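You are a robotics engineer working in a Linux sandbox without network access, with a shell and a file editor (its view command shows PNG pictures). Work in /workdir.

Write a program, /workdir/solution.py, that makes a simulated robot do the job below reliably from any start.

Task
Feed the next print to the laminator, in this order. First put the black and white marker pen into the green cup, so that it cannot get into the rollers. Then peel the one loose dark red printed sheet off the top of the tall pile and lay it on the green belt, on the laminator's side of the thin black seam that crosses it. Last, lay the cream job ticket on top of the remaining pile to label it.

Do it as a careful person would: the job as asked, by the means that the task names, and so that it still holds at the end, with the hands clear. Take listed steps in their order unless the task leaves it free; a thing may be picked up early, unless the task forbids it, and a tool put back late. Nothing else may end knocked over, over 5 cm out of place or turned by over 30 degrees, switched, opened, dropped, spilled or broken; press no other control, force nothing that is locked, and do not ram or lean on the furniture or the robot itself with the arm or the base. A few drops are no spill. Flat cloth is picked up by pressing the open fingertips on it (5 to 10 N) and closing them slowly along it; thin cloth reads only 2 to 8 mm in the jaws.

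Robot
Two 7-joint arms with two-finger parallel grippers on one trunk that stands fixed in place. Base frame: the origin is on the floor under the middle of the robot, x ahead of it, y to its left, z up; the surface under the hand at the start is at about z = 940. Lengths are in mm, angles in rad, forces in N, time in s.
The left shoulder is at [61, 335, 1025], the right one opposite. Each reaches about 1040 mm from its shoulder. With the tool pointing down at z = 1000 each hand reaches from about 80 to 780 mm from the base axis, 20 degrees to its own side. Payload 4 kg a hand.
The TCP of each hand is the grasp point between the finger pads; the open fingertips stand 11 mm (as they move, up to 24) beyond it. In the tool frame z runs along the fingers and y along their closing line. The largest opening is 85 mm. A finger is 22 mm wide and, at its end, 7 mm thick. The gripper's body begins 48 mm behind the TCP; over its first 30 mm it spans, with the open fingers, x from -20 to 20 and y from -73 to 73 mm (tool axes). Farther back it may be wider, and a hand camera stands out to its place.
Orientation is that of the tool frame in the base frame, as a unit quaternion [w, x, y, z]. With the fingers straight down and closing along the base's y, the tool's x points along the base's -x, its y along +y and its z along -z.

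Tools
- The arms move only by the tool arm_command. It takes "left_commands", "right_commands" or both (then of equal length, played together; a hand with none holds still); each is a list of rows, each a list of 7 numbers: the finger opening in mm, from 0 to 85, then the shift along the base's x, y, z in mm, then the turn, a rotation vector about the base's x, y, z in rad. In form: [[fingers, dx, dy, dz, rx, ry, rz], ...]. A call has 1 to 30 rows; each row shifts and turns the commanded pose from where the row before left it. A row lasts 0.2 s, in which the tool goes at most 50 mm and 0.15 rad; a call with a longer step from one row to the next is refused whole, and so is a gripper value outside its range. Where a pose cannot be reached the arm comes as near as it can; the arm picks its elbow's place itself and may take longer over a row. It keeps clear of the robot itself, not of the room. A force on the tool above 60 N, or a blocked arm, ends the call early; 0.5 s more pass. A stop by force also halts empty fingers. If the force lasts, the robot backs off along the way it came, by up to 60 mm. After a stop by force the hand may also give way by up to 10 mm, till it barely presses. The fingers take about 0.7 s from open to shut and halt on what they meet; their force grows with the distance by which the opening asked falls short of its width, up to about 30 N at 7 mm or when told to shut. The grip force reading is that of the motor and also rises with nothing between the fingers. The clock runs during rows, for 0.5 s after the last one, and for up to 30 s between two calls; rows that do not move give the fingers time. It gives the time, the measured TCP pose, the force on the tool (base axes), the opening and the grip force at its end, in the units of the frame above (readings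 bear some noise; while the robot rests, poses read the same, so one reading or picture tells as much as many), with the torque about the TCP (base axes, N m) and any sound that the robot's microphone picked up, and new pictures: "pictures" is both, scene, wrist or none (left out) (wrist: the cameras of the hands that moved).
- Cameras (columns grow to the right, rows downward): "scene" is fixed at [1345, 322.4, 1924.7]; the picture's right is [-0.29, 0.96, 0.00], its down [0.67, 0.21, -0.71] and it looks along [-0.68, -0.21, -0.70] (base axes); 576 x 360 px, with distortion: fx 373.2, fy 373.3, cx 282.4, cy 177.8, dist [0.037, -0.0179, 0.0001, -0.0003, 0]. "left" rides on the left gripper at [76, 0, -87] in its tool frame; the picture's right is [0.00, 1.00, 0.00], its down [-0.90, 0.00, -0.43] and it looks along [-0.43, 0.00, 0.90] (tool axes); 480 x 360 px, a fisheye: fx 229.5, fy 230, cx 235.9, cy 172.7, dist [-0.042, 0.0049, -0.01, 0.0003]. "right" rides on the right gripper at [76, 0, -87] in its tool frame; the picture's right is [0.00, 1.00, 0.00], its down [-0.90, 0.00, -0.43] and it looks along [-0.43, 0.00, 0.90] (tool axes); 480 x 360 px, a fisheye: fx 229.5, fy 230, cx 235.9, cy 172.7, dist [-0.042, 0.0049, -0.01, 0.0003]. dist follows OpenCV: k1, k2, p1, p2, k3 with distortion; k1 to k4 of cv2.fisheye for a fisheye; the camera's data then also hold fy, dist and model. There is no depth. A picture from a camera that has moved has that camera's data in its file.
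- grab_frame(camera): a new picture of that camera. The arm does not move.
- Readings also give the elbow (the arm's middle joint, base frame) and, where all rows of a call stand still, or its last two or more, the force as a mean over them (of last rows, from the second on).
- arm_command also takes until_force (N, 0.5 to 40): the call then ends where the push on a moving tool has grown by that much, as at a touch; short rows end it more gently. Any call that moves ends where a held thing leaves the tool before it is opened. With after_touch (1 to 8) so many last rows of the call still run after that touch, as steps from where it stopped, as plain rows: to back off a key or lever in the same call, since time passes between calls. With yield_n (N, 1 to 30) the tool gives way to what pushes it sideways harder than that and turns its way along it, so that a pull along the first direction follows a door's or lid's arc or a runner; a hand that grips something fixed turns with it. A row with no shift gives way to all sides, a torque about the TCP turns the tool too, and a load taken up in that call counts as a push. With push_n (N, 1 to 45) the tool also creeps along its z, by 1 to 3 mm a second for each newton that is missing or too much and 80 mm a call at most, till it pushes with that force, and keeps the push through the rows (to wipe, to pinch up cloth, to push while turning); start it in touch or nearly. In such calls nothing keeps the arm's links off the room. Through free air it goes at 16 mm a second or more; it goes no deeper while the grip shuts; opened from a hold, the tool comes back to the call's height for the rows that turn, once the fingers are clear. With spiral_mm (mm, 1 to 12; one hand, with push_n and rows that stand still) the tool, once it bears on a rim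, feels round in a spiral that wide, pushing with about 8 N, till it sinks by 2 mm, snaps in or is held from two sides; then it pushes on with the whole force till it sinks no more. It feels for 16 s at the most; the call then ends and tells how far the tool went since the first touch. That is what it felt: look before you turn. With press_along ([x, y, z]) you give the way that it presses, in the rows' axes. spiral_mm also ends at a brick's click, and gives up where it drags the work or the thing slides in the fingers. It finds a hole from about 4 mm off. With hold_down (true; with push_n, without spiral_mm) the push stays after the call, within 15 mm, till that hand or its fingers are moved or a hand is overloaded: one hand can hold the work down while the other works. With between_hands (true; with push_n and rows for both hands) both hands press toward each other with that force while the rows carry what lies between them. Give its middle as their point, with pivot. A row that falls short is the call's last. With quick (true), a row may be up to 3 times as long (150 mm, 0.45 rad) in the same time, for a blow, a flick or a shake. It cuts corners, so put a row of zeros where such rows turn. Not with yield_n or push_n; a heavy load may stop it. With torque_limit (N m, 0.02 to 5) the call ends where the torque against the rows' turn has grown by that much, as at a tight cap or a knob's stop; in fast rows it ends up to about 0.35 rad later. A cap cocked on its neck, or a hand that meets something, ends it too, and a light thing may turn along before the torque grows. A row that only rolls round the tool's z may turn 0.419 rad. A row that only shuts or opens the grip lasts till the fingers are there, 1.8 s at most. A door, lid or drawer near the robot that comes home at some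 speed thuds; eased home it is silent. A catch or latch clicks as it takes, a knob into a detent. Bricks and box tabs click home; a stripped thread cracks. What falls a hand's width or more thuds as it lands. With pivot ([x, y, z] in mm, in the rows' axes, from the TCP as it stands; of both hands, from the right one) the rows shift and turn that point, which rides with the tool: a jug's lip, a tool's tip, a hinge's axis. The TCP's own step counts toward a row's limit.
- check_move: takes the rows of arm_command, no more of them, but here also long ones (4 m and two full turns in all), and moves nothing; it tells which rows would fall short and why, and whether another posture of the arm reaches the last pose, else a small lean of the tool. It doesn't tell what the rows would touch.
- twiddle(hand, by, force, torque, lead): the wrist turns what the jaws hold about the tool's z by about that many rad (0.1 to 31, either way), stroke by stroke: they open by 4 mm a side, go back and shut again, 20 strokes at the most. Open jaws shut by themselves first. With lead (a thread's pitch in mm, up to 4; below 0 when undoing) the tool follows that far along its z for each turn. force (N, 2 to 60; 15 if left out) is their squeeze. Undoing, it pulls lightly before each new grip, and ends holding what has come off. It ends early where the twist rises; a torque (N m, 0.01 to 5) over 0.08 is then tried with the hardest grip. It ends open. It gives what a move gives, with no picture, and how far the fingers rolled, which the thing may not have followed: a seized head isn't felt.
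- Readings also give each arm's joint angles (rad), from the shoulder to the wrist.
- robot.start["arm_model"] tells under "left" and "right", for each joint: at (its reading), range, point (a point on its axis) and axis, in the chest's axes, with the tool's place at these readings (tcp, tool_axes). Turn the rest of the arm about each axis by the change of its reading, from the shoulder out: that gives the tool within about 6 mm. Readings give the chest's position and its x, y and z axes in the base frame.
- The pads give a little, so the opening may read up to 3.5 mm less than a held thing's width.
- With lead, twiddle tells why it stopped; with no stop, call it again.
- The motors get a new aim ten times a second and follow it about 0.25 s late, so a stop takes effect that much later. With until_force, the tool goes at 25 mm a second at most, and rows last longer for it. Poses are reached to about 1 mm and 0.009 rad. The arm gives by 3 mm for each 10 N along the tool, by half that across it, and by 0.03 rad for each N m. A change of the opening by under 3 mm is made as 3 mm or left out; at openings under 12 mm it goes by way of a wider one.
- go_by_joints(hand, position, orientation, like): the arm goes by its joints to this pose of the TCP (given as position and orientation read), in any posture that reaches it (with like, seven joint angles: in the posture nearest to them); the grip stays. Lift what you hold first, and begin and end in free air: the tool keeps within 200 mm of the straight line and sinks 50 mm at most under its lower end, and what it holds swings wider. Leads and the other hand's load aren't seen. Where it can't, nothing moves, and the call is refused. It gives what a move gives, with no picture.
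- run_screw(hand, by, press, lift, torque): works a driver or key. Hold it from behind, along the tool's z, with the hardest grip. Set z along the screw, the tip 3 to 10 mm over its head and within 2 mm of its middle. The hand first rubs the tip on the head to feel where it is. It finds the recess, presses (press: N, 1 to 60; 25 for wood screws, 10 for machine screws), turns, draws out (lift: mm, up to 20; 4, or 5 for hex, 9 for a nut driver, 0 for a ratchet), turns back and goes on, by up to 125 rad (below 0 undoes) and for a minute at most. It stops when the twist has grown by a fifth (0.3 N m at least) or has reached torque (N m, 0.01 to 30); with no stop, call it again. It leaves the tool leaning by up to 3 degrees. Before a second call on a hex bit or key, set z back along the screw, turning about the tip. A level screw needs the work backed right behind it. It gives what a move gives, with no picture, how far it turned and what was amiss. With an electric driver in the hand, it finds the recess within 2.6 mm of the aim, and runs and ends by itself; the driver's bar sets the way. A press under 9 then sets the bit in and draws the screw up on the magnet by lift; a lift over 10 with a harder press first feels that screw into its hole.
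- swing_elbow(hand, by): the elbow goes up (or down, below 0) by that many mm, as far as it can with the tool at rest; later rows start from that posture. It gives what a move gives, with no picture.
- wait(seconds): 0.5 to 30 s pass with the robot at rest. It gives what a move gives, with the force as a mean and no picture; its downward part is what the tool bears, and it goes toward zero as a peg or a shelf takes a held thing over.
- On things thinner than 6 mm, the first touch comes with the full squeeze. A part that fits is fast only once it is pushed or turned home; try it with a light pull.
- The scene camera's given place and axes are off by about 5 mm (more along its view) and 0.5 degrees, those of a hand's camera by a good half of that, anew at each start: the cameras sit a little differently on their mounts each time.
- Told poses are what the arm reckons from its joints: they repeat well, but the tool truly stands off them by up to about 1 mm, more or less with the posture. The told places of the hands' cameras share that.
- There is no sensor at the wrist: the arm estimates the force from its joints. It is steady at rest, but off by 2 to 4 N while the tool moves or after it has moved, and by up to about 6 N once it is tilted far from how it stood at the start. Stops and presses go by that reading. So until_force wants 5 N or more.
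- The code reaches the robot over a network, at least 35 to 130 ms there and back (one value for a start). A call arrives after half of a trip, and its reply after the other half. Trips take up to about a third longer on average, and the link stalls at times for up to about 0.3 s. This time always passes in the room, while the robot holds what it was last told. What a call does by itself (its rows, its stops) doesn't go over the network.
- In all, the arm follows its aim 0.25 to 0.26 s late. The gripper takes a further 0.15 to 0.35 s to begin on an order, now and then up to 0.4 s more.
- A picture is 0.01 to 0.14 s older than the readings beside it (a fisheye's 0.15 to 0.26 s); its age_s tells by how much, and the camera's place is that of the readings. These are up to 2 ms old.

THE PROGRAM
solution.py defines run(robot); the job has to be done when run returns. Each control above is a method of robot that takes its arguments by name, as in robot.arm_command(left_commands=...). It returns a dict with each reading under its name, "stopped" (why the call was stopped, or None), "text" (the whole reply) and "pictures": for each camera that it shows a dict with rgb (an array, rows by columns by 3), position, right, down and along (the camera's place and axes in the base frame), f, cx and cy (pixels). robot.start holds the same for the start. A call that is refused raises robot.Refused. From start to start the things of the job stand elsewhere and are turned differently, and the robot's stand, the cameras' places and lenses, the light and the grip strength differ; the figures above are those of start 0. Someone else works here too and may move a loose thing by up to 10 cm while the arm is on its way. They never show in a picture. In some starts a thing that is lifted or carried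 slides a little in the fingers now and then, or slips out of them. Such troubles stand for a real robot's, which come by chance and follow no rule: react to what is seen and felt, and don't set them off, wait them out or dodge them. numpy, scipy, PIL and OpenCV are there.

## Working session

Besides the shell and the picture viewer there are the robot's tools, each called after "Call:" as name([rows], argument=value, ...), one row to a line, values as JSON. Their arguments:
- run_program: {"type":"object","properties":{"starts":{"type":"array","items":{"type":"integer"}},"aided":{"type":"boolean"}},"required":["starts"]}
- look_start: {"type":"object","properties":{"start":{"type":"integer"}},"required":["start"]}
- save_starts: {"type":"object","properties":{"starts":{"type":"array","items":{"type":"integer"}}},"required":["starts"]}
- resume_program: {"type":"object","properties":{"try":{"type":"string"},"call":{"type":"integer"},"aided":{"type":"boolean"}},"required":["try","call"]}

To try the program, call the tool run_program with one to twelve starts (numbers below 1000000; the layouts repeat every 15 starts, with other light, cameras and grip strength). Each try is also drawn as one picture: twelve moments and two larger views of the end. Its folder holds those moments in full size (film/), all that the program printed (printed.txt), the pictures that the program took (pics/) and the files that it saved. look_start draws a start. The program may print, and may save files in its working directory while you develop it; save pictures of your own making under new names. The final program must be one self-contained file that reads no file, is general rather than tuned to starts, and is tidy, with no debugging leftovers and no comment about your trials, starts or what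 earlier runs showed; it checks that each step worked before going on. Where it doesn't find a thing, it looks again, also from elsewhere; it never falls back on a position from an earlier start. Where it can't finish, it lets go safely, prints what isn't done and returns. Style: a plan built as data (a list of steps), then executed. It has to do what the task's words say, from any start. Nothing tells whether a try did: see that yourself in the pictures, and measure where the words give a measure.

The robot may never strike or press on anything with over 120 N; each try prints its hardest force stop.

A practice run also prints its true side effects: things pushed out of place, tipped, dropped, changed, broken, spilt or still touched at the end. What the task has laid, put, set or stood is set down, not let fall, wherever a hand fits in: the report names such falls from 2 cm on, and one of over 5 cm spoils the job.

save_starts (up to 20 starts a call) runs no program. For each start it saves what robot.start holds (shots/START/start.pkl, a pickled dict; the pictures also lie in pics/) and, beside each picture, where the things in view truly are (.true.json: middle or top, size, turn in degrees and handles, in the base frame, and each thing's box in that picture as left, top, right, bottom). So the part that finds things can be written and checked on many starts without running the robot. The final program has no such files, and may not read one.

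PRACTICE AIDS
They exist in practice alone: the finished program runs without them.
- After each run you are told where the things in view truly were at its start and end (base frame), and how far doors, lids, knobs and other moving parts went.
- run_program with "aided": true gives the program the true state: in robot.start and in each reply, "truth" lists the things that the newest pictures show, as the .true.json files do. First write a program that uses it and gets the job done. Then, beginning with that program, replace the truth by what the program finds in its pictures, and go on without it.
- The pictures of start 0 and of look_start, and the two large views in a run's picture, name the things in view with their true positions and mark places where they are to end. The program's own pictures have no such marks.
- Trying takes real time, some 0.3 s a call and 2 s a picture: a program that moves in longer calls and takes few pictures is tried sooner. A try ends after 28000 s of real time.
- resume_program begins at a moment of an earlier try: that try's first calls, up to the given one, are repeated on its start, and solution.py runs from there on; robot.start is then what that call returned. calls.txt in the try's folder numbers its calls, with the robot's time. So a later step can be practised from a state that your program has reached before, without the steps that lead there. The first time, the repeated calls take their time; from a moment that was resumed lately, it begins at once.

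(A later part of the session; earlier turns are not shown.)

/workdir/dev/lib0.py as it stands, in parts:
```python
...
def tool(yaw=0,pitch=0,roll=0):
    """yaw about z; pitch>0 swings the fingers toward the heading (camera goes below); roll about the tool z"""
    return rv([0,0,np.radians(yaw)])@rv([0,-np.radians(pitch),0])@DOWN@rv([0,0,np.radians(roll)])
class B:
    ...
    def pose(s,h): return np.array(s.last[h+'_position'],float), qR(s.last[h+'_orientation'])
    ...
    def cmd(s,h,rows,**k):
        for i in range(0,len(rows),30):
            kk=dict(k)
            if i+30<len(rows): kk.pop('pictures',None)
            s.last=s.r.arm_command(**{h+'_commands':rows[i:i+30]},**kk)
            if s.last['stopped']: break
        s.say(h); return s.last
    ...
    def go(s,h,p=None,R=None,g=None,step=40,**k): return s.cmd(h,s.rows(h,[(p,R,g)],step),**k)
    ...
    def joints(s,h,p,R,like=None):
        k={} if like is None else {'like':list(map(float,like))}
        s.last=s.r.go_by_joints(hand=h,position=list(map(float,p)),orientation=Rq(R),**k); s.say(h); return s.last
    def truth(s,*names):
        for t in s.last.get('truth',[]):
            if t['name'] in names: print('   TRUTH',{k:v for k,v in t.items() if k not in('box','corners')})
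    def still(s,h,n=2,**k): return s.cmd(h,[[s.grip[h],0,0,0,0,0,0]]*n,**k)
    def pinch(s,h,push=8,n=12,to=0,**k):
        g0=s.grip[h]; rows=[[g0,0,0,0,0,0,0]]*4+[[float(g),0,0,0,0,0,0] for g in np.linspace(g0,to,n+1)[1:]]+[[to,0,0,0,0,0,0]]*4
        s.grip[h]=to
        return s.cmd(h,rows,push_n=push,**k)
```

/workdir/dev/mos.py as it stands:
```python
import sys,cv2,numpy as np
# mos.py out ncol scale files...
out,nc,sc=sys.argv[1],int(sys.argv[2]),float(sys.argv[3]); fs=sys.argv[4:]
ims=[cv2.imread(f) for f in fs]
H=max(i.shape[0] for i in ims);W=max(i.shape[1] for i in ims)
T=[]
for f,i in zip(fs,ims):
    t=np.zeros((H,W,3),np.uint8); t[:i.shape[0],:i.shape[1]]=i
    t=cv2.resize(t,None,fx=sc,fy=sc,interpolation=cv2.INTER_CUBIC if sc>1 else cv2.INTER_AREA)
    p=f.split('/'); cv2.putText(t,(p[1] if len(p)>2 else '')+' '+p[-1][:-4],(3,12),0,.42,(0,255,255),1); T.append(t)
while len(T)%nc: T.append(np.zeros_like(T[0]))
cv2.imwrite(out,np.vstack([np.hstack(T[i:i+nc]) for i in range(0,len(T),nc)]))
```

Call:
run_program(starts=[0], aided=true)

```text
start 0: the program ran to its end; ended at 48 s after 23 calls; force stops 0; side effects: none; picture: runs/004_start0/film.png
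truly, at the start (base frame, mm): marker pen middle [593.0, -3.0, 949.0], turned 15.0 degrees; green plastic cup middle [465.0, -203.0, 1015.0], turned 24.0 degrees; printed sheet middle [576.0, 448.0, 1161.0], its own corners [[321.0, 640.0, 1161.0], [311.0, 270.0, 1160.0], [831.0, 256.0, 1160.0], [841.0, 626.0, 1161.0]], 100% lying open; feed belt top [710.0, 59.0, 940.0], turned -90.0 degrees; job ticket middle [300.0, -230.0, 940.0], its own corners [[232.0, -170.0, 940.0], [221.0, -274.0, 940.0], [368.0, -290.0, 940.0], [379.0, -186.0, 940.0]], 100% lying open; top print stack top [576.0, 448.0, 1160.0], turned -90.0 degrees; bottle cap middle [495.0, -335.0, 1168.0], turned -90.0 degrees; water bottle middle [495.0, -335.0, 1056.0], turned -90.0 degrees; stack of printed sheets middle [606.0, 444.0, 1113.0], turned -90.0 degrees; stack of printed sheets middle [609.0, 443.0, 1081.0], turned -90.0 degrees; stack of printed sheets middle [578.0, 448.0, 1144.0], turned -91.0 degrees; waste paper pad middle [582.0, 382.0, 953.0], turned -90.0 degrees; stack of printed sheets middle [608.0, 444.0, 1049.0], turned -90.0 degrees; waste paper pad middle [572.0, 406.0, 966.0], turned -91.0 degrees; stack of printed sheets middle [606.0, 443.0, 1017.0], turned -90.0 degrees; stack of printed sheets middle [604.0, 444.0, 986.0], turned -90.0 degrees
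truly, at the end (base frame, mm): marker pen middle [593.0, -3.0, 949.0], turned 14.0 degrees; green plastic cup middle [465.0, -203.0, 1015.0], turned 24.0 degrees; printed sheet middle [707.0, 63.0, 945.0], its own corners [[452.0, 253.0, 940.0], [446.0, -117.0, 947.0], [962.0, -128.0, 940.0], [972.0, 242.0, 940.0]], 100% lying open; feed belt top [710.0, 59.0, 940.0], turned -90.0 degrees; job ticket middle [300.0, -230.0, 940.0], its own corners [[232.0, -170.0, 940.0], [221.0, -274.0, 940.0], [368.0, -290.0, 940.0], [379.0, -186.0, 940.0]], 100% lying open; top print stack top [576.0, 448.0, 1160.0], turned -90.0 degrees; sponge middle [750.0, -240.0, 956.0]; spray bottle middle [930.0, -280.0, 1075.0], turned 110.0 degrees; water bottle middle [495.0, -335.0, 1056.0], turned -90.0 degrees; spray bottle trigger middle [943.0, -314.0, 1165.0], turned to -0.0 degrees (shut 0.0, open 20.0); bottle cap middle [495.0, -335.0, 1168.0], turned -90.0 degrees; stack of printed sheets middle [578.0, 448.0, 1144.0], turned -91.0 degrees; conveyor belt middle [914.0, 59.0, 934.0], slid to 0.0 (shut -3.0, open 3.0); stack of printed sheets middle [606.0, 444.0, 1113.0], turned -90.0 degrees; stack of printed sheets middle [609.0, 443.0, 1081.0], turned -90.0 degrees; pressure lever middle [1085.0, -216.0, 1051.0], turned to -0.0 degrees (shut 0.0, open 55.0)
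truly, parts that move: conveyor belt slides from -3 (shut) to 3 (open) mm: 0 at the start, 0 to 0 on the way, 0 at the end; spray bottle trigger turns from 0 (shut) to 20 (open) degrees: -0 at the start, -0 to -0 on the way, -0 at the end; roller guard turns from 0 (shut) to 110 (open) degrees: -0 at the start, -0 to -0 on the way, -0 at the end; pressure lever turns from 0 (shut) to 55 (open) degrees: -0 at the start, -0 to -0 on the way, -0 at the end
0], 'top_z': 1202.0, 'own_corners': [[318.0, 594.0, 1161.0], [310.0, 226.0, 1186.0], [829.0, 214.0, 1189.0], [838.0, 581.0, 1161.0]], 'lies_open': 1.0}
t=37.6 right p=[640.2, 99.6, 1191.0] F=[2.3, 0.5, -2.1] w=1.7 g=29.3 q=[0.386, 0.763, 0.372, 1.026, -1.581, 1.47, 0.157] stop=None
   TRUTH {'name': 'printed sheet', 'centre': [637.0, 271.0, 1165.0], 'top_z': 1193.0, 'own_corners': [[381.0, 461.0, 1161.0], [374.0, 92.0, 1181.0], [893.0, 81.0, 1178.0], [901.0, 450.0, 1157.0]], 'lies_open': 1.0}
t=39.6 right p=[689.3, -0.1, 1120.9] F=[0.2, -1.0, -1.7] w=1.7 g=29.0 q=[0.18, 0.922, 0.333, 1.025, -1.653, 1.62, 0.353] stop=None
   TRUTH {'name': 'printed sheet', 'centre': [689.0, 159.0, 1121.0], 'top_z': 1209.0, 'own_corners': [[436.0, 322.0, 1209.0], [424.0, -8.0, 1104.0], [941.0, -25.0, 1102.0], [955.0, 308.0, 1193.0]], 'lies_open': 0.91}
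t=41.2 right p=[710.4, -50.4, 1079.0] F=[0.9, 0.4, -0.7] w=1.7 g=30.0 q=[0.173, 0.951, 0.471, 0.775, -1.408, 1.655, 0.157] stop=None
   TRUTH {'name': 'printed sheet', 'centre': [706.0, 92.0, 987.0], 'top_z': 1087.0, 'own_corners': [[448.0, 266.0, 940.0], [445.0, -70.0, 1068.0], [963.0, -70.0, 1077.0], [967.0, 264.0, 940.0]], 'lies_open': 0.92}
t=43.1 right p=[708.7, -100.1, 1010.6] F=[1.5, 0.7, -0.9] w=1.7 g=29.6 q=[0.183, 0.974, 0.559, 0.843, -1.304, 1.646, 0.26] stop=None
   TRUTH {'name': 'printed sheet', 'centre': [706.0, 61.0, 957.0], 'top_z': 1017.0, 'own_corners': [[449.0, 249.0, 940.0], [443.0, -111.0, 1006.0], [962.0, -121.0, 1003.0], [969.0, 238.0, 940.0]], 'lies_open': 1.0}
t=44.1 right p=[710.5, -104.9, 985.4] F=[1.6, 0.2, -1.3] w=1.7 g=29.5 q=[0.143, 1.011, 0.508, 0.906, -1.354, 1.628, 0.361] stop=None
   TRUTH {'name': 'printed sheet', 'centre': [707.0, 63.0, 951.0], 'top_z': 991.0, 'own_corners': [[451.0, 252.0, 940.0], [444.0, -114.0, 981.0], [964.0, -124.0, 977.0], [971.0, 242.0, 940.0]], 'lies_open': 1.0}
t=45.5 right p=[710.5, -104.8, 985.2] F=[1.9, 0.0, -1.5] w=25.5 g=0.0 q=[0.145, 1.011, 0.51, 0.904, -1.354, 1.628, 0.361] stop=None
t=47.1 right p=[710.4, -139.8, 1006.1] F=[1.0, -0.1, -1.4] w=25.5 g=0.1 q=[0.082, 0.997, 0.504, 0.862, -1.333, 1.689, 0.346] stop=None
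t=48.3 right p=[710.1, -140.5, 1099.0] F=[1.4, -0.2, -2.1] w=25.5 g=0.0 q=[0.045, 0.948, 0.506, 0.642, -1.351, 1.796, 0.113] stop=None
   TRUTH {'name': 'printed sheet', 'centre': [707.0, 63.0, 945.0], 'top_z': 968.0, 'own_corners': [[452.0, 253.0, 940.0], [446.0, -117.0, 947.0], [962.0, -128.0, 940.0], [972.0, 242.0, 940.0]], 'lies_open': 1.0}
```

```bash
cd /workdir; head -22 runs/004_start0/printed.txt | cut -c1-230; python3 dev/mos.py dev/a.png 6 0.58 $(ls runs/004_start0/pics/*.png | grep -v -e 000_ )
```

```text
t=1.4 left p=[480.0, 170.2, 1149.7] F=[0.8, -0.6, 0.1] w=85.1 g=0.1 q=[0.059, 0.37, -0.499, 1.114, 0.178, 1.693, 2.632] stop=None
t=2.8 left p=[379.6, 192.6, 1240.0] F=[0.0, -0.7, -0.7] w=85.1 g=0.0 q=[-0.003, 0.152, -0.52, 1.087, 0.08, 1.918, 2.656] stop=None
t=4.8 left p=[299.4, 450.2, 1300.6] F=[1.2, -1.9, -0.6] w=85.1 g=0.2 q=[0.152, -0.3, 0.358, 1.3, 0.15, 1.777, 3.063] stop=None
t=6.4 right p=[299.8, -199.4, 1200.4] F=[1.8, 1.7, 0.5] w=0.0 g=21.6 q=[1.824, -0.248, 0.983, 1.464, 0.215, 1.812, 2.337] stop=None
t=17.1 right p=[480.2, -0.6, 1260.0] F=[0.8, 1.5, -0.7] w=0.0 g=21.8 q=[1.189, 0.009, 0.684, 1.457, -0.325, 0.951, -1.112] stop=None
t=21.2 right p=[566.0, 301.8, 1203.4] F=[-0.2, -0.3, -0.6] w=0.0 g=21.7 q=[0.691, 1.007, 0.614, 0.044, -1.218, 1.457, -0.862] stop=None
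     ['right hand out of reach, approached as far as the arm can: row 9 (row 9: joint 4 at its end (1 is at the shoulder); short by 30.0 mm and 0.07 rad)']
t=23.5 right p=[571.3, 315.6, 1180.1] F=[1.6, 0.7, -1.6] w=0.0 g=21.9 q=[0.723, 1.018, 0.613, 0.115, -1.208, 1.407, -0.81] stop=stopped in row 9 (right hand): the force on the tool changed by as much as was asked; the commanded po
     ["stopped in row 9 (right hand): the force on the tool changed by as much as was asked; the commanded pose now lies on the row's line, as far along as the tool got"]
t=26.5 right p=[569.5, 270.3, 1179.9] F=[0.9, 1.4, 4.1] w=0.0 g=21.9 q=[0.789, 0.829, 0.586, 0.581, -1.189, 1.332, -0.527] stop=None
   TRUTH {'name': 'printed sheet', 'centre': [575.0, 405.0, 1160.0], 'top_z': 1161.0, 'own_corners': [[320.0, 597.0, 1161.0], [310.0, 227.0, 1160.0], [830.0, 213.0, 1159.0], [840.0, 583.0, 1161.0]], 'lies_open': 1.0}
t=27.5 right p=[571.1, 269.5, 1203.8] F=[1.6, 0.5, -0.4] w=0.0 g=21.7 q=[0.742, 0.866, 0.585, 0.4, -1.178, 1.408, -0.648] stop=None
t=28.8 right p=[575.4, 170.2, 1191.3] F=[3.3, -0.1, -0.3] w=0.0 g=21.4 q=[0.717, 0.672, 0.585, 0.852, -1.178, 1.393, -0.325] stop=None
t=30.5 right p=[576.2, 180.1, 1159.1] F=[1.9, -0.6, -2.1] w=40.0 g=0.1 q=[0.529, 0.728, 0.283, 1.368, -1.808, 1.333, 0.489] stop=None
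t=31.5 right p=[576.0, 180.0, 1159.5] F=[1.1, -0.6, -1.5] w=40.0 g=0.0 q=[0.529, 0.728, 0.283, 1.367, -1.806, 1.335, 0.485] stop=None
   TRUTH {'name': 'printed sheet', 'centre': [575.0, 405.0, 1160.0], 'top_z': 1161.0, 'own_corners': [[320.0, 597.0, 1161.0], [310.0, 227.0, 1160.0], [829.0, 213.0, 1159.0], [840.0, 582.0, 1161.0]], 'lies_open': 1.0}
t=32.7 right p=[576.2, 230.5, 1160.2] F=[0.4, -0.7, -1.7] w=40.0 g=0.1 q=[0.586, 0.773, 0.257, 1.269, -1.824, 1.248, 0.44] stop=None
t=34.1 right p=[576.2, 230.4, 1160.5] F=[0.4, -1.0, -0.8] w=1.7 g=30.2 q=[0.586, 0.773, 0.257, 1.271, -1.826, 1.248, 0.442] stop=None
   TRUTH {'name': 'printed sheet', 'centre': [575.0, 404.0, 1161.0], 'top_z': 1165.0, 'own_corners': [[320.0, 596.0, 1161.0], [310.0, 226.0, 1159.0], [829.0, 211.0, 1159.0], [840.0, 581.0, 1161.0]], 'lies_open': 1.0}
t=35.4 right p=[576.0, 234.9, 1198.1] F=[1.3, -0.1, -1.8] w=1.7 g=29.5 q=[0.679, 0.726, 0.424, 0.913, -1.391, 1.248, -0.136] stop=None
   TRUTH {'name': 'printed sheet', 'centre': [574.0, 403.0, 1167.0], 'top_z': 1202.0, 'own_corners': [[318.0, 594.0, 1161.0], [310.0, 226.0, 1186.0], [829.0, 214.0, 1189.0], [838.0, 581.0, 1161.0]], 'lies_open': 1.0}
t=37.6 right p=[640.2, 99.6, 1191.0] F=[2.3, 0.5, -2.1] w=1.7 g=29.3 q=[0.386, 0.763, 0.372, 1.026, -1.581, 1.47, 0.157] stop=None
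```

View /workdir/dev/a.png

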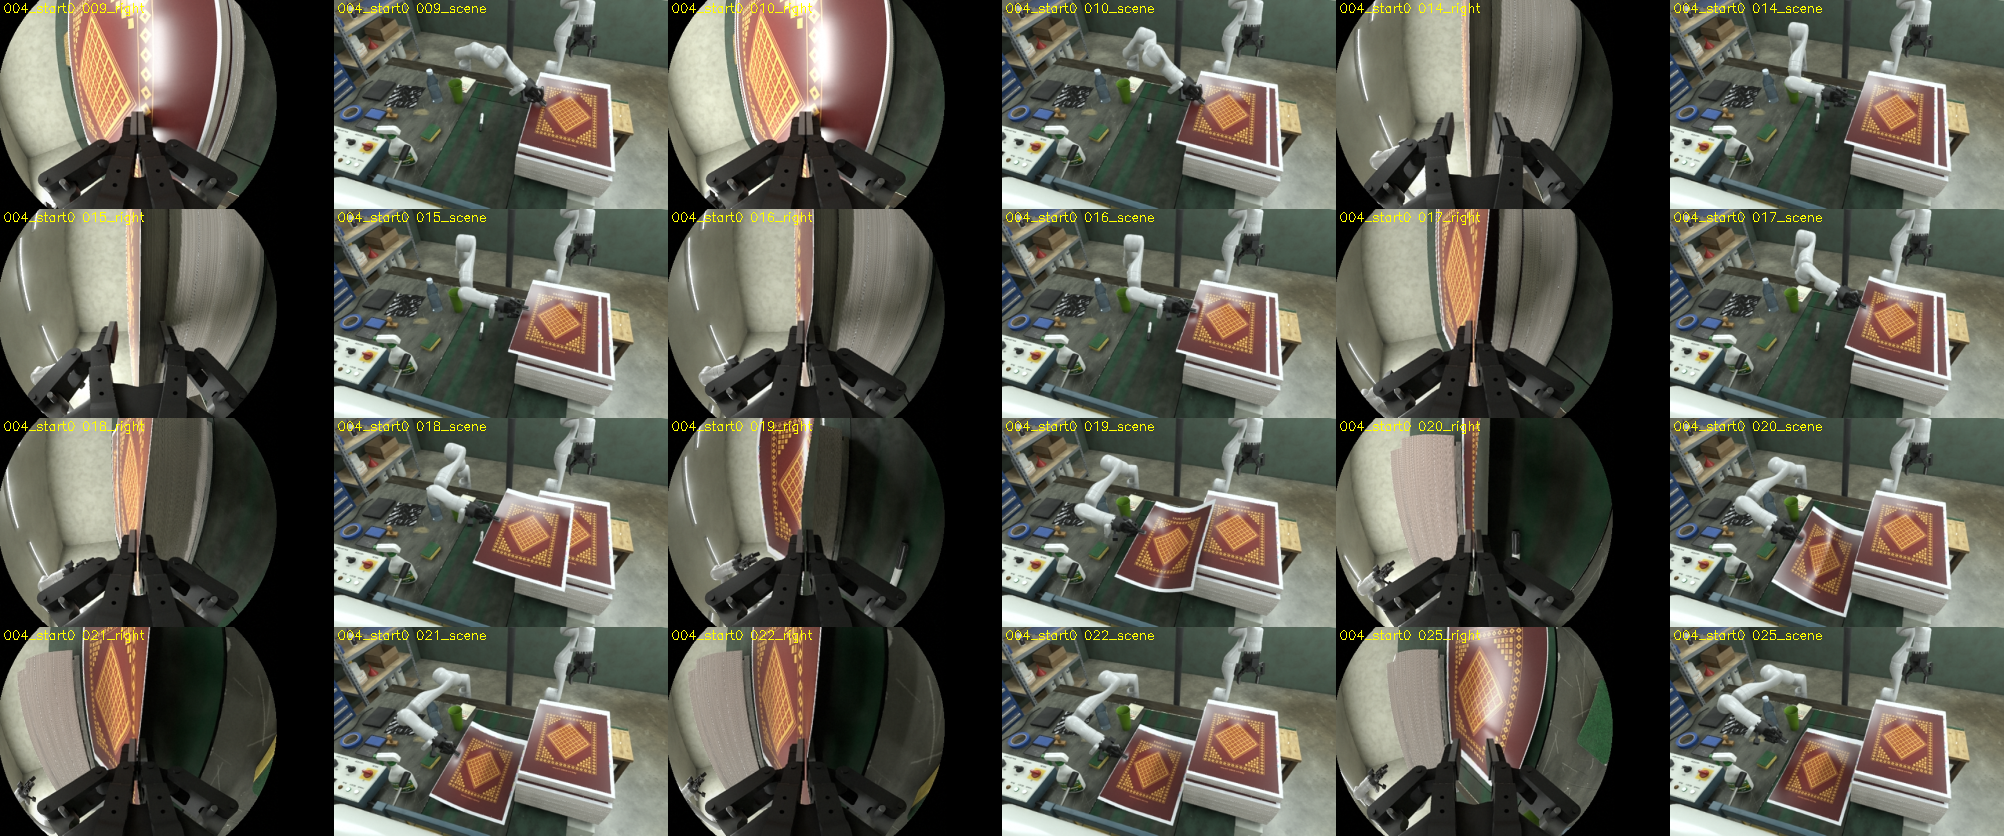

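```bash
cd /workdir; cat > dev/e4.py <<'E'
def run(robot):
    b=B(robot); h='right'
    mk=[t for t in robot.start['truth'] if t['name']=='marker pen'][0]['centre']
    if mk[0]<620:
        for (x,y,g,yaw) in ((245,-224,20,-6),):
            b.go(h,[x,y,1000],tool(yaw),g)
            b.go(h,[x,y,975])
            b.go(h,[x,y,940],until_force=5,step=5)
            b.pinch(h,n=6,pictures='wrist'); b.truth('job ticket')
            b.go(h,[x,y,1050],pictures='wrist'); b.truth('job ticket')
            b.go(h,[x,y,975])
            b.go(h,[x,y,940],until_force=5,step=5)
            b.pinch(h,n=6,to=30,pictures='wrist'); b.truth('job ticket')
            b.go(h,[x,y,1050],pictures='wrist'); b.truth('job ticket')
        return
    b.go(h,[330,-233,1000],tool(-6),45)
    b.go(h,[330,-233,975])
    b.go(h,[330,-233,940],until_force=5,step=5)
    p,R=b.pose(h)
    rows=b.rows(h,[([280,-450,p[2]],tool(10)),([213,-520,p[2]],tool(30))],step=16)
    b.cmd(h,rows,push_n=5,pictures='both'); b.truth('job ticket')
    b.go(h,[213,-520,1080]); b.still(h,pictures='wrist');b.truth('job ticket')
    seen={}
    for t in b.last['truth']: print(t['name'],t.get('centre'),t.get('size'))
    tk=[t for t in b.last['truth'] if t['name']=='job ticket'][0]; c=np.array(tk['own_corners']); e=(c[0]+c[1])/2; u=np.array([np.cos(.52),np.sin(.52),0])
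    b.joints(h,e-u*50+[0,0,120],tool(30,70,90),like=[-1.96, 0.94, -0.39, 1.72, -0.26, 1.72, -2.02])
    b.go(h,e-u*50+[0,0,10],tool(30,80,90),g=30,pictures='both')
    b.go(h,e-u*2+[0,0,3],step=10,pictures='wrist')
    b.go(h,g=0,pictures='wrist'); b.truth('job ticket')
    b.go(h,e+u*30+[0,0,100],tool(30,55,90),step=15,pictures='both'); b.truth('job ticket')
    b.go(h,[280,-560,1000],step=20)
    b.go(h,[290,-555,968],step=10,pictures='wrist'); b.truth('job ticket')
    b.go(h,g=16); b.go(h,np.array([290,-555,975])-u*40,step=10); b.go(h,[260,-570,1060],pictures='both'); b.truth('job ticket')
E
cat dev/lib0.py dev/e4.py > solution.py
```

```text
(no output)
```

Call:
run_program(starts=[0,2], aided=true)

```text
start 0: the program ran to its end; ended at 22 s after 9 calls; force stops 0; side effects: none; picture: runs/005_start0/film.png
truly, at the start (base frame, mm): marker pen middle [593.0, -3.0, 949.0], turned 15.0 degrees; green plastic cup middle [465.0, -203.0, 1015.0], turned 24.0 degrees; printed sheet middle [576.0, 448.0, 1161.0], its own corners [[321.0, 640.0, 1161.0], [311.0, 270.0, 1160.0], [831.0, 256.0, 1160.0], [841.0, 626.0, 1161.0]], 100% lying open; feed belt top [710.0, 59.0, 940.0], turned -90.0 degrees; job ticket middle [300.0, -230.0, 940.0], its own corners [[232.0, -170.0, 940.0], [221.0, -274.0, 940.0], [368.0, -290.0, 940.0], [379.0, -186.0, 940.0]], 100% lying open; top print stack top [576.0, 448.0, 1160.0], turned -90.0 degrees; bottle cap middle [495.0, -335.0, 1168.0], turned -90.0 degrees; water bottle middle [495.0, -335.0, 1056.0], turned -90.0 degrees; stack of printed sheets middle [606.0, 444.0, 1113.0], turned -90.0 degrees; stack of printed sheets middle [609.0, 443.0, 1081.0], turned -90.0 degrees; stack of printed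 sheets middle [578.0, 448.0, 1144.0], turned -91.0 degrees; waste paper pad middle [582.0, 382.0, 953.0], turned -90.0 degrees; stack of printed sheets middle [608.0, 444.0, 1049.0], turned -90.0 degrees; waste paper pad middle [572.0, 406.0, 966.0], turned -91.0 degrees; stack of printed sheets middle [606.0, 443.0, 1017.0], turned -90.0 degrees; stack of printed sheets middle [604.0, 444.0, 986.0], turned -90.0 degrees
truly, at the end (base frame, mm): marker pen middle [593.0, -3.0, 949.0], turned 15.0 degrees; green plastic cup middle [465.0, -203.0, 1015.0], turned 24.0 degrees; printed sheet middle [576.0, 448.0, 1161.0], its own corners [[321.0, 640.0, 1161.0], [311.0, 270.0, 1160.0], [831.0, 256.0, 1160.0], [841.0, 626.0, 1161.0]], 100% lying open; feed belt top [710.0, 59.0, 940.0], turned -90.0 degrees; job ticket middle [301.0, -225.0, 940.0], its own corners [[231.0, -166.0, 940.0], [222.0, -270.0, 940.0], [370.0, -283.0, 940.0], [379.0, -179.0, 940.0]], 100% lying open; top print stack top [576.0, 448.0, 1160.0], turned -90.0 degrees; stack of printed sheets middle [606.0, 444.0, 1113.0], turned -90.0 degrees; stack of printed sheets middle [609.0, 443.0, 1081.0], turned -90.0 degrees; stack of printed sheets middle [578.0, 448.0, 1144.0], turned -91.0 degrees; waste paper pad middle [582.0, 382.0, 953.0], turned -90.0 degrees; stack of printed sheets middle [608.0, 444.0, 1049.0], turned -90.0 degrees; waste paper pad middle [572.0, 406.0, 966.0], turned -91.0 degrees; water bottle middle [495.0, -335.0, 1056.0], turned -90.0 degrees; stack of printed sheets middle [606.0, 443.0, 1017.0], turned -90.0 degrees; stack of printed sheets middle [604.0, 444.0, 986.0], turned -90.0 degrees; bottle cap middle [495.0, -335.0, 1168.0], turned -90.0 degrees
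w 4 (right hand): the force on the tool changed by as much as was asked; the commanded pose now lies on the row's line, as far along as the tool got
     ["stopped in row 4 (right hand): the force on the tool changed by as much as was asked; the commanded pose now lies on the row's line, as far along as the tool got"]
t=12.4 right p=[245.9, -223.1, 964.9] F=[1.9, 2.2, 7.6] w=0.0 g=5.1 q=[1.696, -0.29, 0.946, 2.281, 0.271, 1.045, 2.129] stop=None
   TRUTH {'name': 'job ticket', 'centre': [301.0, -224.0, 940.0], 'top_z': 940.0, 'own_corners': [[232.0, -165.0, 940.0], [222.0, -269.0, 940.0], [370.0, -283.0, 940.0], [379.0, -178.0, 940.0]], 'lies_open': 1.0}
t=13.3 right p=[245.5, -224.0, 1013.2] F=[1.4, 1.9, 0.7] w=0.0 g=5.2 q=[1.651, -0.365, 0.81, 2.159, 0.276, 1.246, 2.075] stop=stopped in row 2 (right hand): the held thing left the tool; the commanded pose is now the measured one
     ['stopped in row 2 (right hand): the held thing left the tool; the commanded pose is now the measured one']
   TRUTH {'name': 'job ticket', 'centre': [300.0, -224.0, 940.0], 'top_z': 940.0, 'own_corners': [[231.0, -166.0, 940.0], [222.0, -270.0, 940.0], [370.0, -283.0, 940.0], [379.0, -178.0, 940.0]], 'lies_open': 1.0}
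t=14.1 right p=[244.7, -224.0, 975.4] F=[0.2, 2.6, 1.7] w=0.0 g=4.5 q=[1.67, -0.309, 0.897, 2.257, 0.272, 1.093, 2.115] stop=None
t=15.5 right p=[245.2, -223.9, 964.7] F=[-0.5, 0.3, -0.6] w=0.0 g=4.8 q=[1.677, -0.288, 0.93, 2.285, 0.267, 1.045, 2.136] stop=stopped in row 4 (right hand): the force on the tool changed by as much as was asked; the commanded pose now lies on the row's line, as far along as the tool got
     ["stopped in row 4 (right hand): the force on the tool changed by as much as was asked; the commanded pose now lies on the row's line, as far along as the tool got"]
t=20.6 right p=[245.7, -223.6, 964.2] F=[0.5, 2.9, 7.4] w=30.0 g=0.1 q=[1.674, -0.288, 0.927, 2.288, 0.269, 1.038, 2.135] stop=None
   TRUTH {'name': 'job ticket', 'centre': [301.0, -225.0, 940.0], 'top_z': 940.0, 'own_corners': [[231.0, -167.0, 940.0], [222.0, -271.0, 940.0], [370.0, -284.0, 940.0], [379.0, -179.0, 940.0]], 'lies_open': 1.0}
t=21.8 right p=[244.1, -224.9, 1048.7] F=[0.4, 2.4, 1.3] w=29.7 g=0.0 q=[1.614, -0.391, 0.731, 2.065, 0.262, 1.374, 2.065] stop=None
   TRUTH {'name': 'job ticket', 'centre': [301.0, -225.0, 940.0], 'top_z': 940.0, 'own_corners': [[231.0, -166.0, 940.0], [222.0, -270.0, 940.0], [370.0, -283.0, 940.0], [379.0, -179.0, 940.0]], 'lies_open': 1.0}

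start 2: the program ran to its end; ended at 40 s after 16 calls; force stops 0; side effects: none; picture: runs/005_start2/film.png
truly, at the start (base frame, mm): marker pen middle [668.0, 98.0, 949.0], turned -61.0 degrees; green plastic cup middle [528.0, -189.0, 1015.0], turned -85.0 degrees; printed sheet middle [576.0, 448.0, 1161.0], its own corners [[321.0, 640.0, 1161.0], [311.0, 270.0, 1160.0], [831.0, 255.0, 1160.0], [841.0, 625.0, 1161.0]], 100% lying open; feed belt top [710.0, 59.0, 940.0], turned -90.0 degrees; job ticket middle [300.0, -230.0, 940.0], its own corners [[232.0, -170.0, 940.0], [221.0, -274.0, 940.0], [368.0, -290.0, 940.0], [379.0, -186.0, 940.0]], 100% lying open; top print stack top [576.0, 448.0, 1160.0], turned -90.0 degrees; bottle cap middle [495.0, -335.0, 1168.0], turned -90.0 degrees; water bottle middle [495.0, -335.0, 1056.0], turned -90.0 degrees; stack of printed sheets middle [606.0, 444.0, 1113.0], turned -90.0 degrees; stack of printed sheets middle [609.0, 443.0, 1081.0], turned -90.0 degrees; stack of printed sheets middle [578.0, 448.0, 1144.0], turned -91.0 degrees; waste paper pad middle [582.0, 382.0, 953.0], turned -90.0 degrees; stack of printed sheets middle [608.0, 444.0, 1049.0], turned -90.0 degrees; waste paper pad middle [572.0, 406.0, 966.0], turned -91.0 degrees; stack of printed sheets middle [606.0, 443.0, 1017.0], turned -90.0 degrees; stack of printed sheets middle [604.0, 444.0, 986.0], turned -90.0 degrees
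truly, at the end (base frame, mm): marker pen middle [668.0, 98.0, 949.0], turned -61.0 degrees; green plastic cup middle [528.0, -189.0, 1015.0], turned -85.0 degrees; printed sheet middle [576.0, 448.0, 1161.0], its own corners [[321.0, 640.0, 1161.0], [311.0, 270.0, 1160.0], [831.0, 255.0, 1160.0], [841.0, 625.0, 1161.0]], 100% lying open; feed belt top [710.0, 59.0, 940.0], turned -90.0 degrees; job ticket middle [353.0, -520.0, 940.0], its own corners [[263.0, -510.0, 940.0], [314.0, -602.0, 940.0], [444.0, -530.0, 940.0], [393.0, -438.0, 940.0]], 100% lying open; top print stack top [576.0, 448.0, 1160.0], turned -90.0 degrees; stack of printed sheets middle [606.0, 444.0, 1113.0], turned -90.0 degrees; stack of printed sheets middle [609.0, 443.0, 1081.0], turned -90.0 degrees; stack of printed sheets middle [578.0, 448.0, 1144.0], turned -91.0 degrees; waste paper pad middle [582.0, 382.0, 953.0], turned -90.0 degrees; stack of printed sheets middle [608.0, 444.0, 1049.0], turned -90.0 degrees; waste paper pad middle [572.0, 406.0, 966.0], turned -91.0 degrees; stack of printed sheets middle [606.0, 443.0, 1017.0], turned -90.0 degrees; stack of printed sheets middle [604.0, 444.0, 986.0], turned -90.0 degrees; flattened black plastic bag middle [531.0, -550.0, 943.0], its own corners [[422.0, -459.0, 941.0], [437.0, -654.0, 947.0], [639.0, -642.0, 941.0], [625.0, -447.0, 947.0]], 98% lying open; water bottle middle [495.0, -335.0, 1056.0], turned -90.0 degrees
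truly, parts that move: conveyor belt slides from -3 (shut) to 3 (open) mm: 0 at the start, 0 to 0 on the way, 0 at the end
 406.0, 966.0] [280.0, 520.0, 8.0]
stack of printed sheets [606.0, 443.0, 1017.0] [370.0, 523.0, 32.0]
stack of printed sheets [604.0, 444.0, 986.0] [370.0, 522.0, 32.0]
waste paper pad [549.0, 408.0, 942.0] [190.0, 560.0, 4.0]
flattened black plastic bag [522.0, -550.0, 943.0] None
t=26.2 right p=[77.9, -590.8, 1059.1] F=[1.6, -1.7, 0.2] w=45.1 g=0.1 q=[-2.234, 0.606, -0.209, 1.703, -0.499, 1.909, -2.086] stop=None
t=27.5 right p=[76.5, -590.7, 949.2] F=[1.4, -2.2, 0.5] w=30.4 g=0.1 q=[-2.246, 0.937, -0.211, 1.73, -0.456, 1.758, -1.941] stop=None
t=29.2 right p=[119.2, -567.1, 943.7] F=[0.4, -3.6, -0.7] w=30.4 g=0.1 q=[-2.201, 0.906, -0.215, 1.876, -0.497, 1.634, -1.901] stop=None
t=30.4 right p=[119.3, -567.2, 944.6] F=[1.2, -3.7, 1.6] w=1.6 g=27.5 q=[-2.201, 0.906, -0.216, 1.876, -0.497, 1.637, -1.901] stop=None
   TRUTH {'name': 'job ticket', 'centre': [185.0, -530.0, 941.0], 'top_z': 944.0, 'own_corners': [[95.0, -520.0, 942.0], [146.0, -612.0, 942.0], [275.0, -540.0, 940.0], [224.0, -448.0, 940.0]], 'lies_open': 1.0}
t=32.3 right p=[146.6, -550.6, 1039.2] F=[-1.1, -2.4, 0.6] w=1.6 g=27.6 q=[-2.114, 0.34, -0.22, 1.958, -0.52, 1.635, -2.128] stop=None
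   TRUTH {'name': 'job ticket', 'centre': [198.0, -523.0, 991.0], 'top_z': 1039.0, 'own_corners': [[122.0, -504.0, 1037.0], [174.0, -595.0, 1039.0], [270.0, -543.0, 940.0], [220.0, -451.0, 940.0]], 'lies_open': 0.81}
t=34.3 right p=[279.7, -560.4, 999.7] F=[-0.6, -1.6, 1.2] w=1.6 g=27.7 q=[-1.864, 0.403, -0.379, 2.058, -0.731, 1.292, -2.281] stop=None
t=35.7 right p=[290.1, -554.8, 968.0] F=[-0.1, -2.1, 0.9] w=1.6 g=28.0 q=[-1.827, 0.466, -0.372, 2.112, -0.759, 1.185, -2.218] stop=None
   TRUTH {'name': 'job ticket', 'centre': [351.0, -521.0, 945.0], 'top_z': 967.0, 'own_corners': [[265.0, -509.0, 965.0], [316.0, -600.0, 966.0], [441.0, -532.0, 940.0], [390.0, -440.0, 940.0]], 'lies_open': 1.0}
t=36.8 right p=[290.1, -554.9, 967.9] F=[-0.2, -2.1, 0.7] w=15.7 g=0.2 q=[-1.826, 0.466, -0.372, 2.112, -0.759, 1.185, -2.218] stop=None
t=38.4 right p=[254.6, -575.6, 974.6] F=[1.7, -2.1, 0.1] w=15.7 g=0.1 q=[-1.881, 0.476, -0.321, 2.04, -0.689, 1.286, -2.208] stop=None
t=39.5 right p=[260.2, -569.0, 1060.6] F=[0.0, -1.3, 0.4] w=15.7 g=0.1 q=[-1.902, 0.298, -0.347, 1.937, -0.707, 1.501, -2.375] stop=None
   TRUTH {'name': 'job ticket', 'centre': [353.0, -520.0, 940.0], 'top_z': 940.0, 'own_corners': [[263.0, -510.0, 940.0], [314.0, -602.0, 940.0], [444.0, -530.0, 940.0], [393.0, -438.0, 940.0]], 'lies_open': 1.0}
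```

```bash
cd /workdir; ls runs; for r in $(ls -d runs/* | tail -2); do grep -v "^  *\[" $r/printed.txt | cut -c1-210; done;  python3 dev/mos.py dev/a.png 5 0.65 $(for r in $(ls -d runs/* | tail -2); do ls $r/pics/*.png | grep -v -e 000_; done)
```

```text
002_start0
003_start0
004_start0
005_start0
005_start2
t=1.8 right p=[243.8, -224.1, 999.8] F=[-0.3, 4.2, 0.8] w=19.6 g=0.0 q=[1.672, -0.351, 0.84, 2.196, 0.283, 1.201, 2.066] stop=None
t=2.6 right p=[246.0, -224.3, 975.5] F=[0.7, 2.4, 1.4] w=19.6 g=0.0 q=[1.693, -0.311, 0.92, 2.253, 0.276, 1.098, 2.114] stop=None
t=4.0 right p=[245.6, -223.3, 965.2] F=[0.8, 3.4, 1.6] w=19.6 g=0.1 q=[1.7, -0.288, 0.949, 2.279, 0.271, 1.051, 2.129] stop=stopped in row 4 (right hand): the force on the tool changed by as much as was asked; 
t=12.4 right p=[245.9, -223.1, 964.9] F=[1.9, 2.2, 7.6] w=0.0 g=5.1 q=[1.696, -0.29, 0.946, 2.281, 0.271, 1.045, 2.129] stop=None
   TRUTH {'name': 'job ticket', 'centre': [301.0, -224.0, 940.0], 'top_z': 940.0, 'own_corners': [[232.0, -165.0, 940.0], [222.0, -269.0, 940.0], [370.0, -283.0, 940.0], [379.0, -178.0, 940.0]], 'lies_open': 1.
t=13.3 right p=[245.5, -224.0, 1013.2] F=[1.4, 1.9, 0.7] w=0.0 g=5.2 q=[1.651, -0.365, 0.81, 2.159, 0.276, 1.246, 2.075] stop=stopped in row 2 (right hand): the held thing left the tool; the commanded pose is n
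   TRUTH {'name': 'job ticket', 'centre': [300.0, -224.0, 940.0], 'top_z': 940.0, 'own_corners': [[231.0, -166.0, 940.0], [222.0, -270.0, 940.0], [370.0, -283.0, 940.0], [379.0, -178.0, 940.0]], 'lies_open': 1.
t=14.1 right p=[244.7, -224.0, 975.4] F=[0.2, 2.6, 1.7] w=0.0 g=4.5 q=[1.67, -0.309, 0.897, 2.257, 0.272, 1.093, 2.115] stop=None
t=15.5 right p=[245.2, -223.9, 964.7] F=[-0.5, 0.3, -0.6] w=0.0 g=4.8 q=[1.677, -0.288, 0.93, 2.285, 0.267, 1.045, 2.136] stop=stopped in row 4 (right hand): the force on the tool changed by as much as was aske
t=20.6 right p=[245.7, -223.6, 964.2] F=[0.5, 2.9, 7.4] w=30.0 g=0.1 q=[1.674, -0.288, 0.927, 2.288, 0.269, 1.038, 2.135] stop=None
   TRUTH {'name': 'job ticket', 'centre': [301.0, -225.0, 940.0], 'top_z': 940.0, 'own_corners': [[231.0, -167.0, 940.0], [222.0, -271.0, 940.0], [370.0, -284.0, 940.0], [379.0, -179.0, 940.0]], 'lies_open': 1.
t=21.8 right p=[244.1, -224.9, 1048.7] F=[0.4, 2.4, 1.3] w=29.7 g=0.0 q=[1.614, -0.391, 0.731, 2.065, 0.262, 1.374, 2.065] stop=None
   TRUTH {'name': 'job ticket', 'centre': [301.0, -225.0, 940.0], 'top_z': 940.0, 'own_corners': [[231.0, -166.0, 940.0], [222.0, -270.0, 940.0], [370.0, -283.0, 940.0], [379.0, -179.0, 940.0]], 'lies_open': 1.
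t=1.6 right p=[329.9, -233.8, 999.5] F=[-0.7, 0.6, 0.0] w=45.1 g=0.0 q=[2.025, -0.34, 1.384, 2.04, 0.361, 1.192, 2.246] stop=None
t=2.3 right p=[329.7, -232.4, 975.0] F=[0.4, 0.9, 2.5] w=45.1 g=0.0 q=[2.112, -0.342, 1.489, 2.096, 0.384, 1.108, 2.234] stop=None
t=3.8 right p=[330.6, -232.5, 962.3] F=[0.2, 0.0, 2.9] w=45.1 g=0.1 q=[2.159, -0.342, 1.553, 2.122, 0.394, 1.061, 2.231] stop=stopped in row 5 (right hand): the force on the tool changed by as much as was asked
t=8.6 right p=[213.2, -519.8, 962.3] F=[2.0, 1.7, 6.8] w=45.6 g=0.4 q=[1.272, -1.133, 0.904, 2.222, 0.812, 1.751, 3.084] stop=None
   TRUTH {'name': 'job ticket', 'centre': [185.0, -530.0, 940.0], 'top_z': 940.0, 'own_corners': [[95.0, -520.0, 939.0], [147.0, -612.0, 940.0], [276.0, -539.0, 940.0], [224.0, -447.0, 940.0]], 'lies_open': 1.0
t=9.8 right p=[212.5, -519.8, 1077.7] F=[-1.9, -1.7, -1.5] w=45.1 g=0.0 q=[1.346, -1.038, 0.695, 1.916, 0.665, 2.039, 3.06] stop=None
t=10.7 right p=[212.3, -520.2, 1077.4] F=[-1.9, -2.3, -1.4] w=45.1 g=0.1 q=[1.347, -1.038, 0.696, 1.916, 0.667, 2.04, 3.06] stop=None
   TRUTH {'name': 'job ticket', 'centre': [185.0, -530.0, 940.0], 'top_z': 940.0, 'own_corners': [[95.0, -520.0, 939.0], [146.0, -612.0, 940.0], [275.0, -539.0, 940.0], [224.0, -448.0, 940.0]], 'lies_open': 1.0
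marker pen [668.0, 98.0, 949.0] [135.0, 20.0, 18.0]
green plastic cup [528.0, -189.0, 1015.0] [83.0, 81.0, 150.0]
printed sheet [576.0, 448.0, 1161.0] None
feed belt None [396.0, 600.0]
job ticket [185.0, -530.0, 940.0] None
top print stack None [360.0, 510.0]
stack of printed sheets [606.0, 444.0, 1113.0] [370.0, 524.0, 32.0]
stack of printed sheets [609.0, 443.0, 1081.0] [370.0, 521.0, 32.0]
stack of printed sheets [578.0, 448.0, 1144.0] [370.0, 524.0, 32.0]
waste paper pad [582.0, 382.0, 953.0] [238.0, 520.0, 18.0]
stack of printed sheets [608.0, 444.0, 1049.0] [370.0, 522.0, 32.0]
waste paper pad [572.0, 406.0, 966.0] [280.0, 520.0, 8.0]
stack of printed sheets [606.0, 443.0, 1017.0] [370.0, 523.0, 32.0]
stack of printed sheets [604.0, 444.0, 986.0] [370.0, 522.0, 32.0]
waste paper pad [549.0, 408.0, 942.0] [190.0, 560.0, 4.0]
flattened black plastic bag [522.0, -550.0, 943.0] None
t=26.2 right p=[77.9, -590.8, 1059.1] F=[1.6, -1.7, 0.2] w=45.1 g=0.1 q=[-2.234, 0.606, -0.209, 1.703, -0.499, 1.909, -2.086] stop=None
t=27.5 right p=[76.5, -590.7, 949.2] F=[1.4, -2.2, 0.5] w=30.4 g=0.1 q=[-2.246, 0.937, -0.211, 1.73, -0.456, 1.758, -1.941] stop=None
t=29.2 right p=[119.2, -567.1, 943.7] F=[0.4, -3.6, -0.7] w=30.4 g=0.1 q=[-2.201, 0.906, -0.215, 1.876, -0.497, 1.634, -1.901] stop=None
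t=30.4 right p=[119.3, -567.2, 944.6] F=[1.2, -3.7, 1.6] w=1.6 g=27.5 q=[-2.201, 0.906, -0.216, 1.876, -0.497, 1.637, -1.901] stop=None
   TRUTH {'name': 'job ticket', 'centre': [185.0, -530.0, 941.0], 'top_z': 944.0, 'own_corners': [[95.0, -520.0, 942.0], [146.0, -612.0, 942.0], [275.0, -540.0, 940.0], [224.0, -448.0, 940.0]], 'lies_open': 1.0
t=32.3 right p=[146.6, -550.6, 1039.2] F=[-1.1, -2.4, 0.6] w=1.6 g=27.6 q=[-2.114, 0.34, -0.22, 1.958, -0.52, 1.635, -2.128] stop=None
   TRUTH {'name': 'job ticket', 'centre': [198.0, -523.0, 991.0], 'top_z': 1039.0, 'own_corners': [[122.0, -504.0, 1037.0], [174.0, -595.0, 1039.0], [270.0, -543.0, 940.0], [220.0, -451.0, 940.0]], 'lies_open':
t=34.3 right p=[279.7, -560.4, 999.7] F=[-0.6, -1.6, 1.2] w=1.6 g=27.7 q=[-1.864, 0.403, -0.379, 2.058, -0.731, 1.292, -2.281] stop=None
t=35.7 right p=[290.1, -554.8, 968.0] F=[-0.1, -2.1, 0.9] w=1.6 g=28.0 q=[-1.827, 0.466, -0.372, 2.112, -0.759, 1.185, -2.218] stop=None
   TRUTH {'name': 'job ticket', 'centre': [351.0, -521.0, 945.0], 'top_z': 967.0, 'own_corners': [[265.0, -509.0, 965.0], [316.0, -600.0, 966.0], [441.0, -532.0, 940.0], [390.0, -440.0, 940.0]], 'lies_open': 1.
t=36.8 right p=[290.1, -554.9, 967.9] F=[-0.2, -2.1, 0.7] w=15.7 g=0.2 q=[-1.826, 0.466, -0.372, 2.112, -0.759, 1.185, -2.218] stop=None
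t=38.4 right p=[254.6, -575.6, 974.6] F=[1.7, -2.1, 0.1] w=15.7 g=0.1 q=[-1.881, 0.476, -0.321, 2.04, -0.689, 1.286, -2.208] stop=None
t=39.5 right p=[260.2, -569.0, 1060.6] F=[0.0, -1.3, 0.4] w=15.7 g=0.1 q=[-1.902, 0.298, -0.347, 1.937, -0.707, 1.501, -2.375] stop=None
   TRUTH {'name': 'job ticket', 'centre': [353.0, -520.0, 940.0], 'top_z': 940.0, 'own_corners': [[263.0, -510.0, 940.0], [314.0, -602.0, 940.0], [444.0, -530.0, 940.0], [393.0, -438.0, 940.0]], 'lies_open': 1.
```

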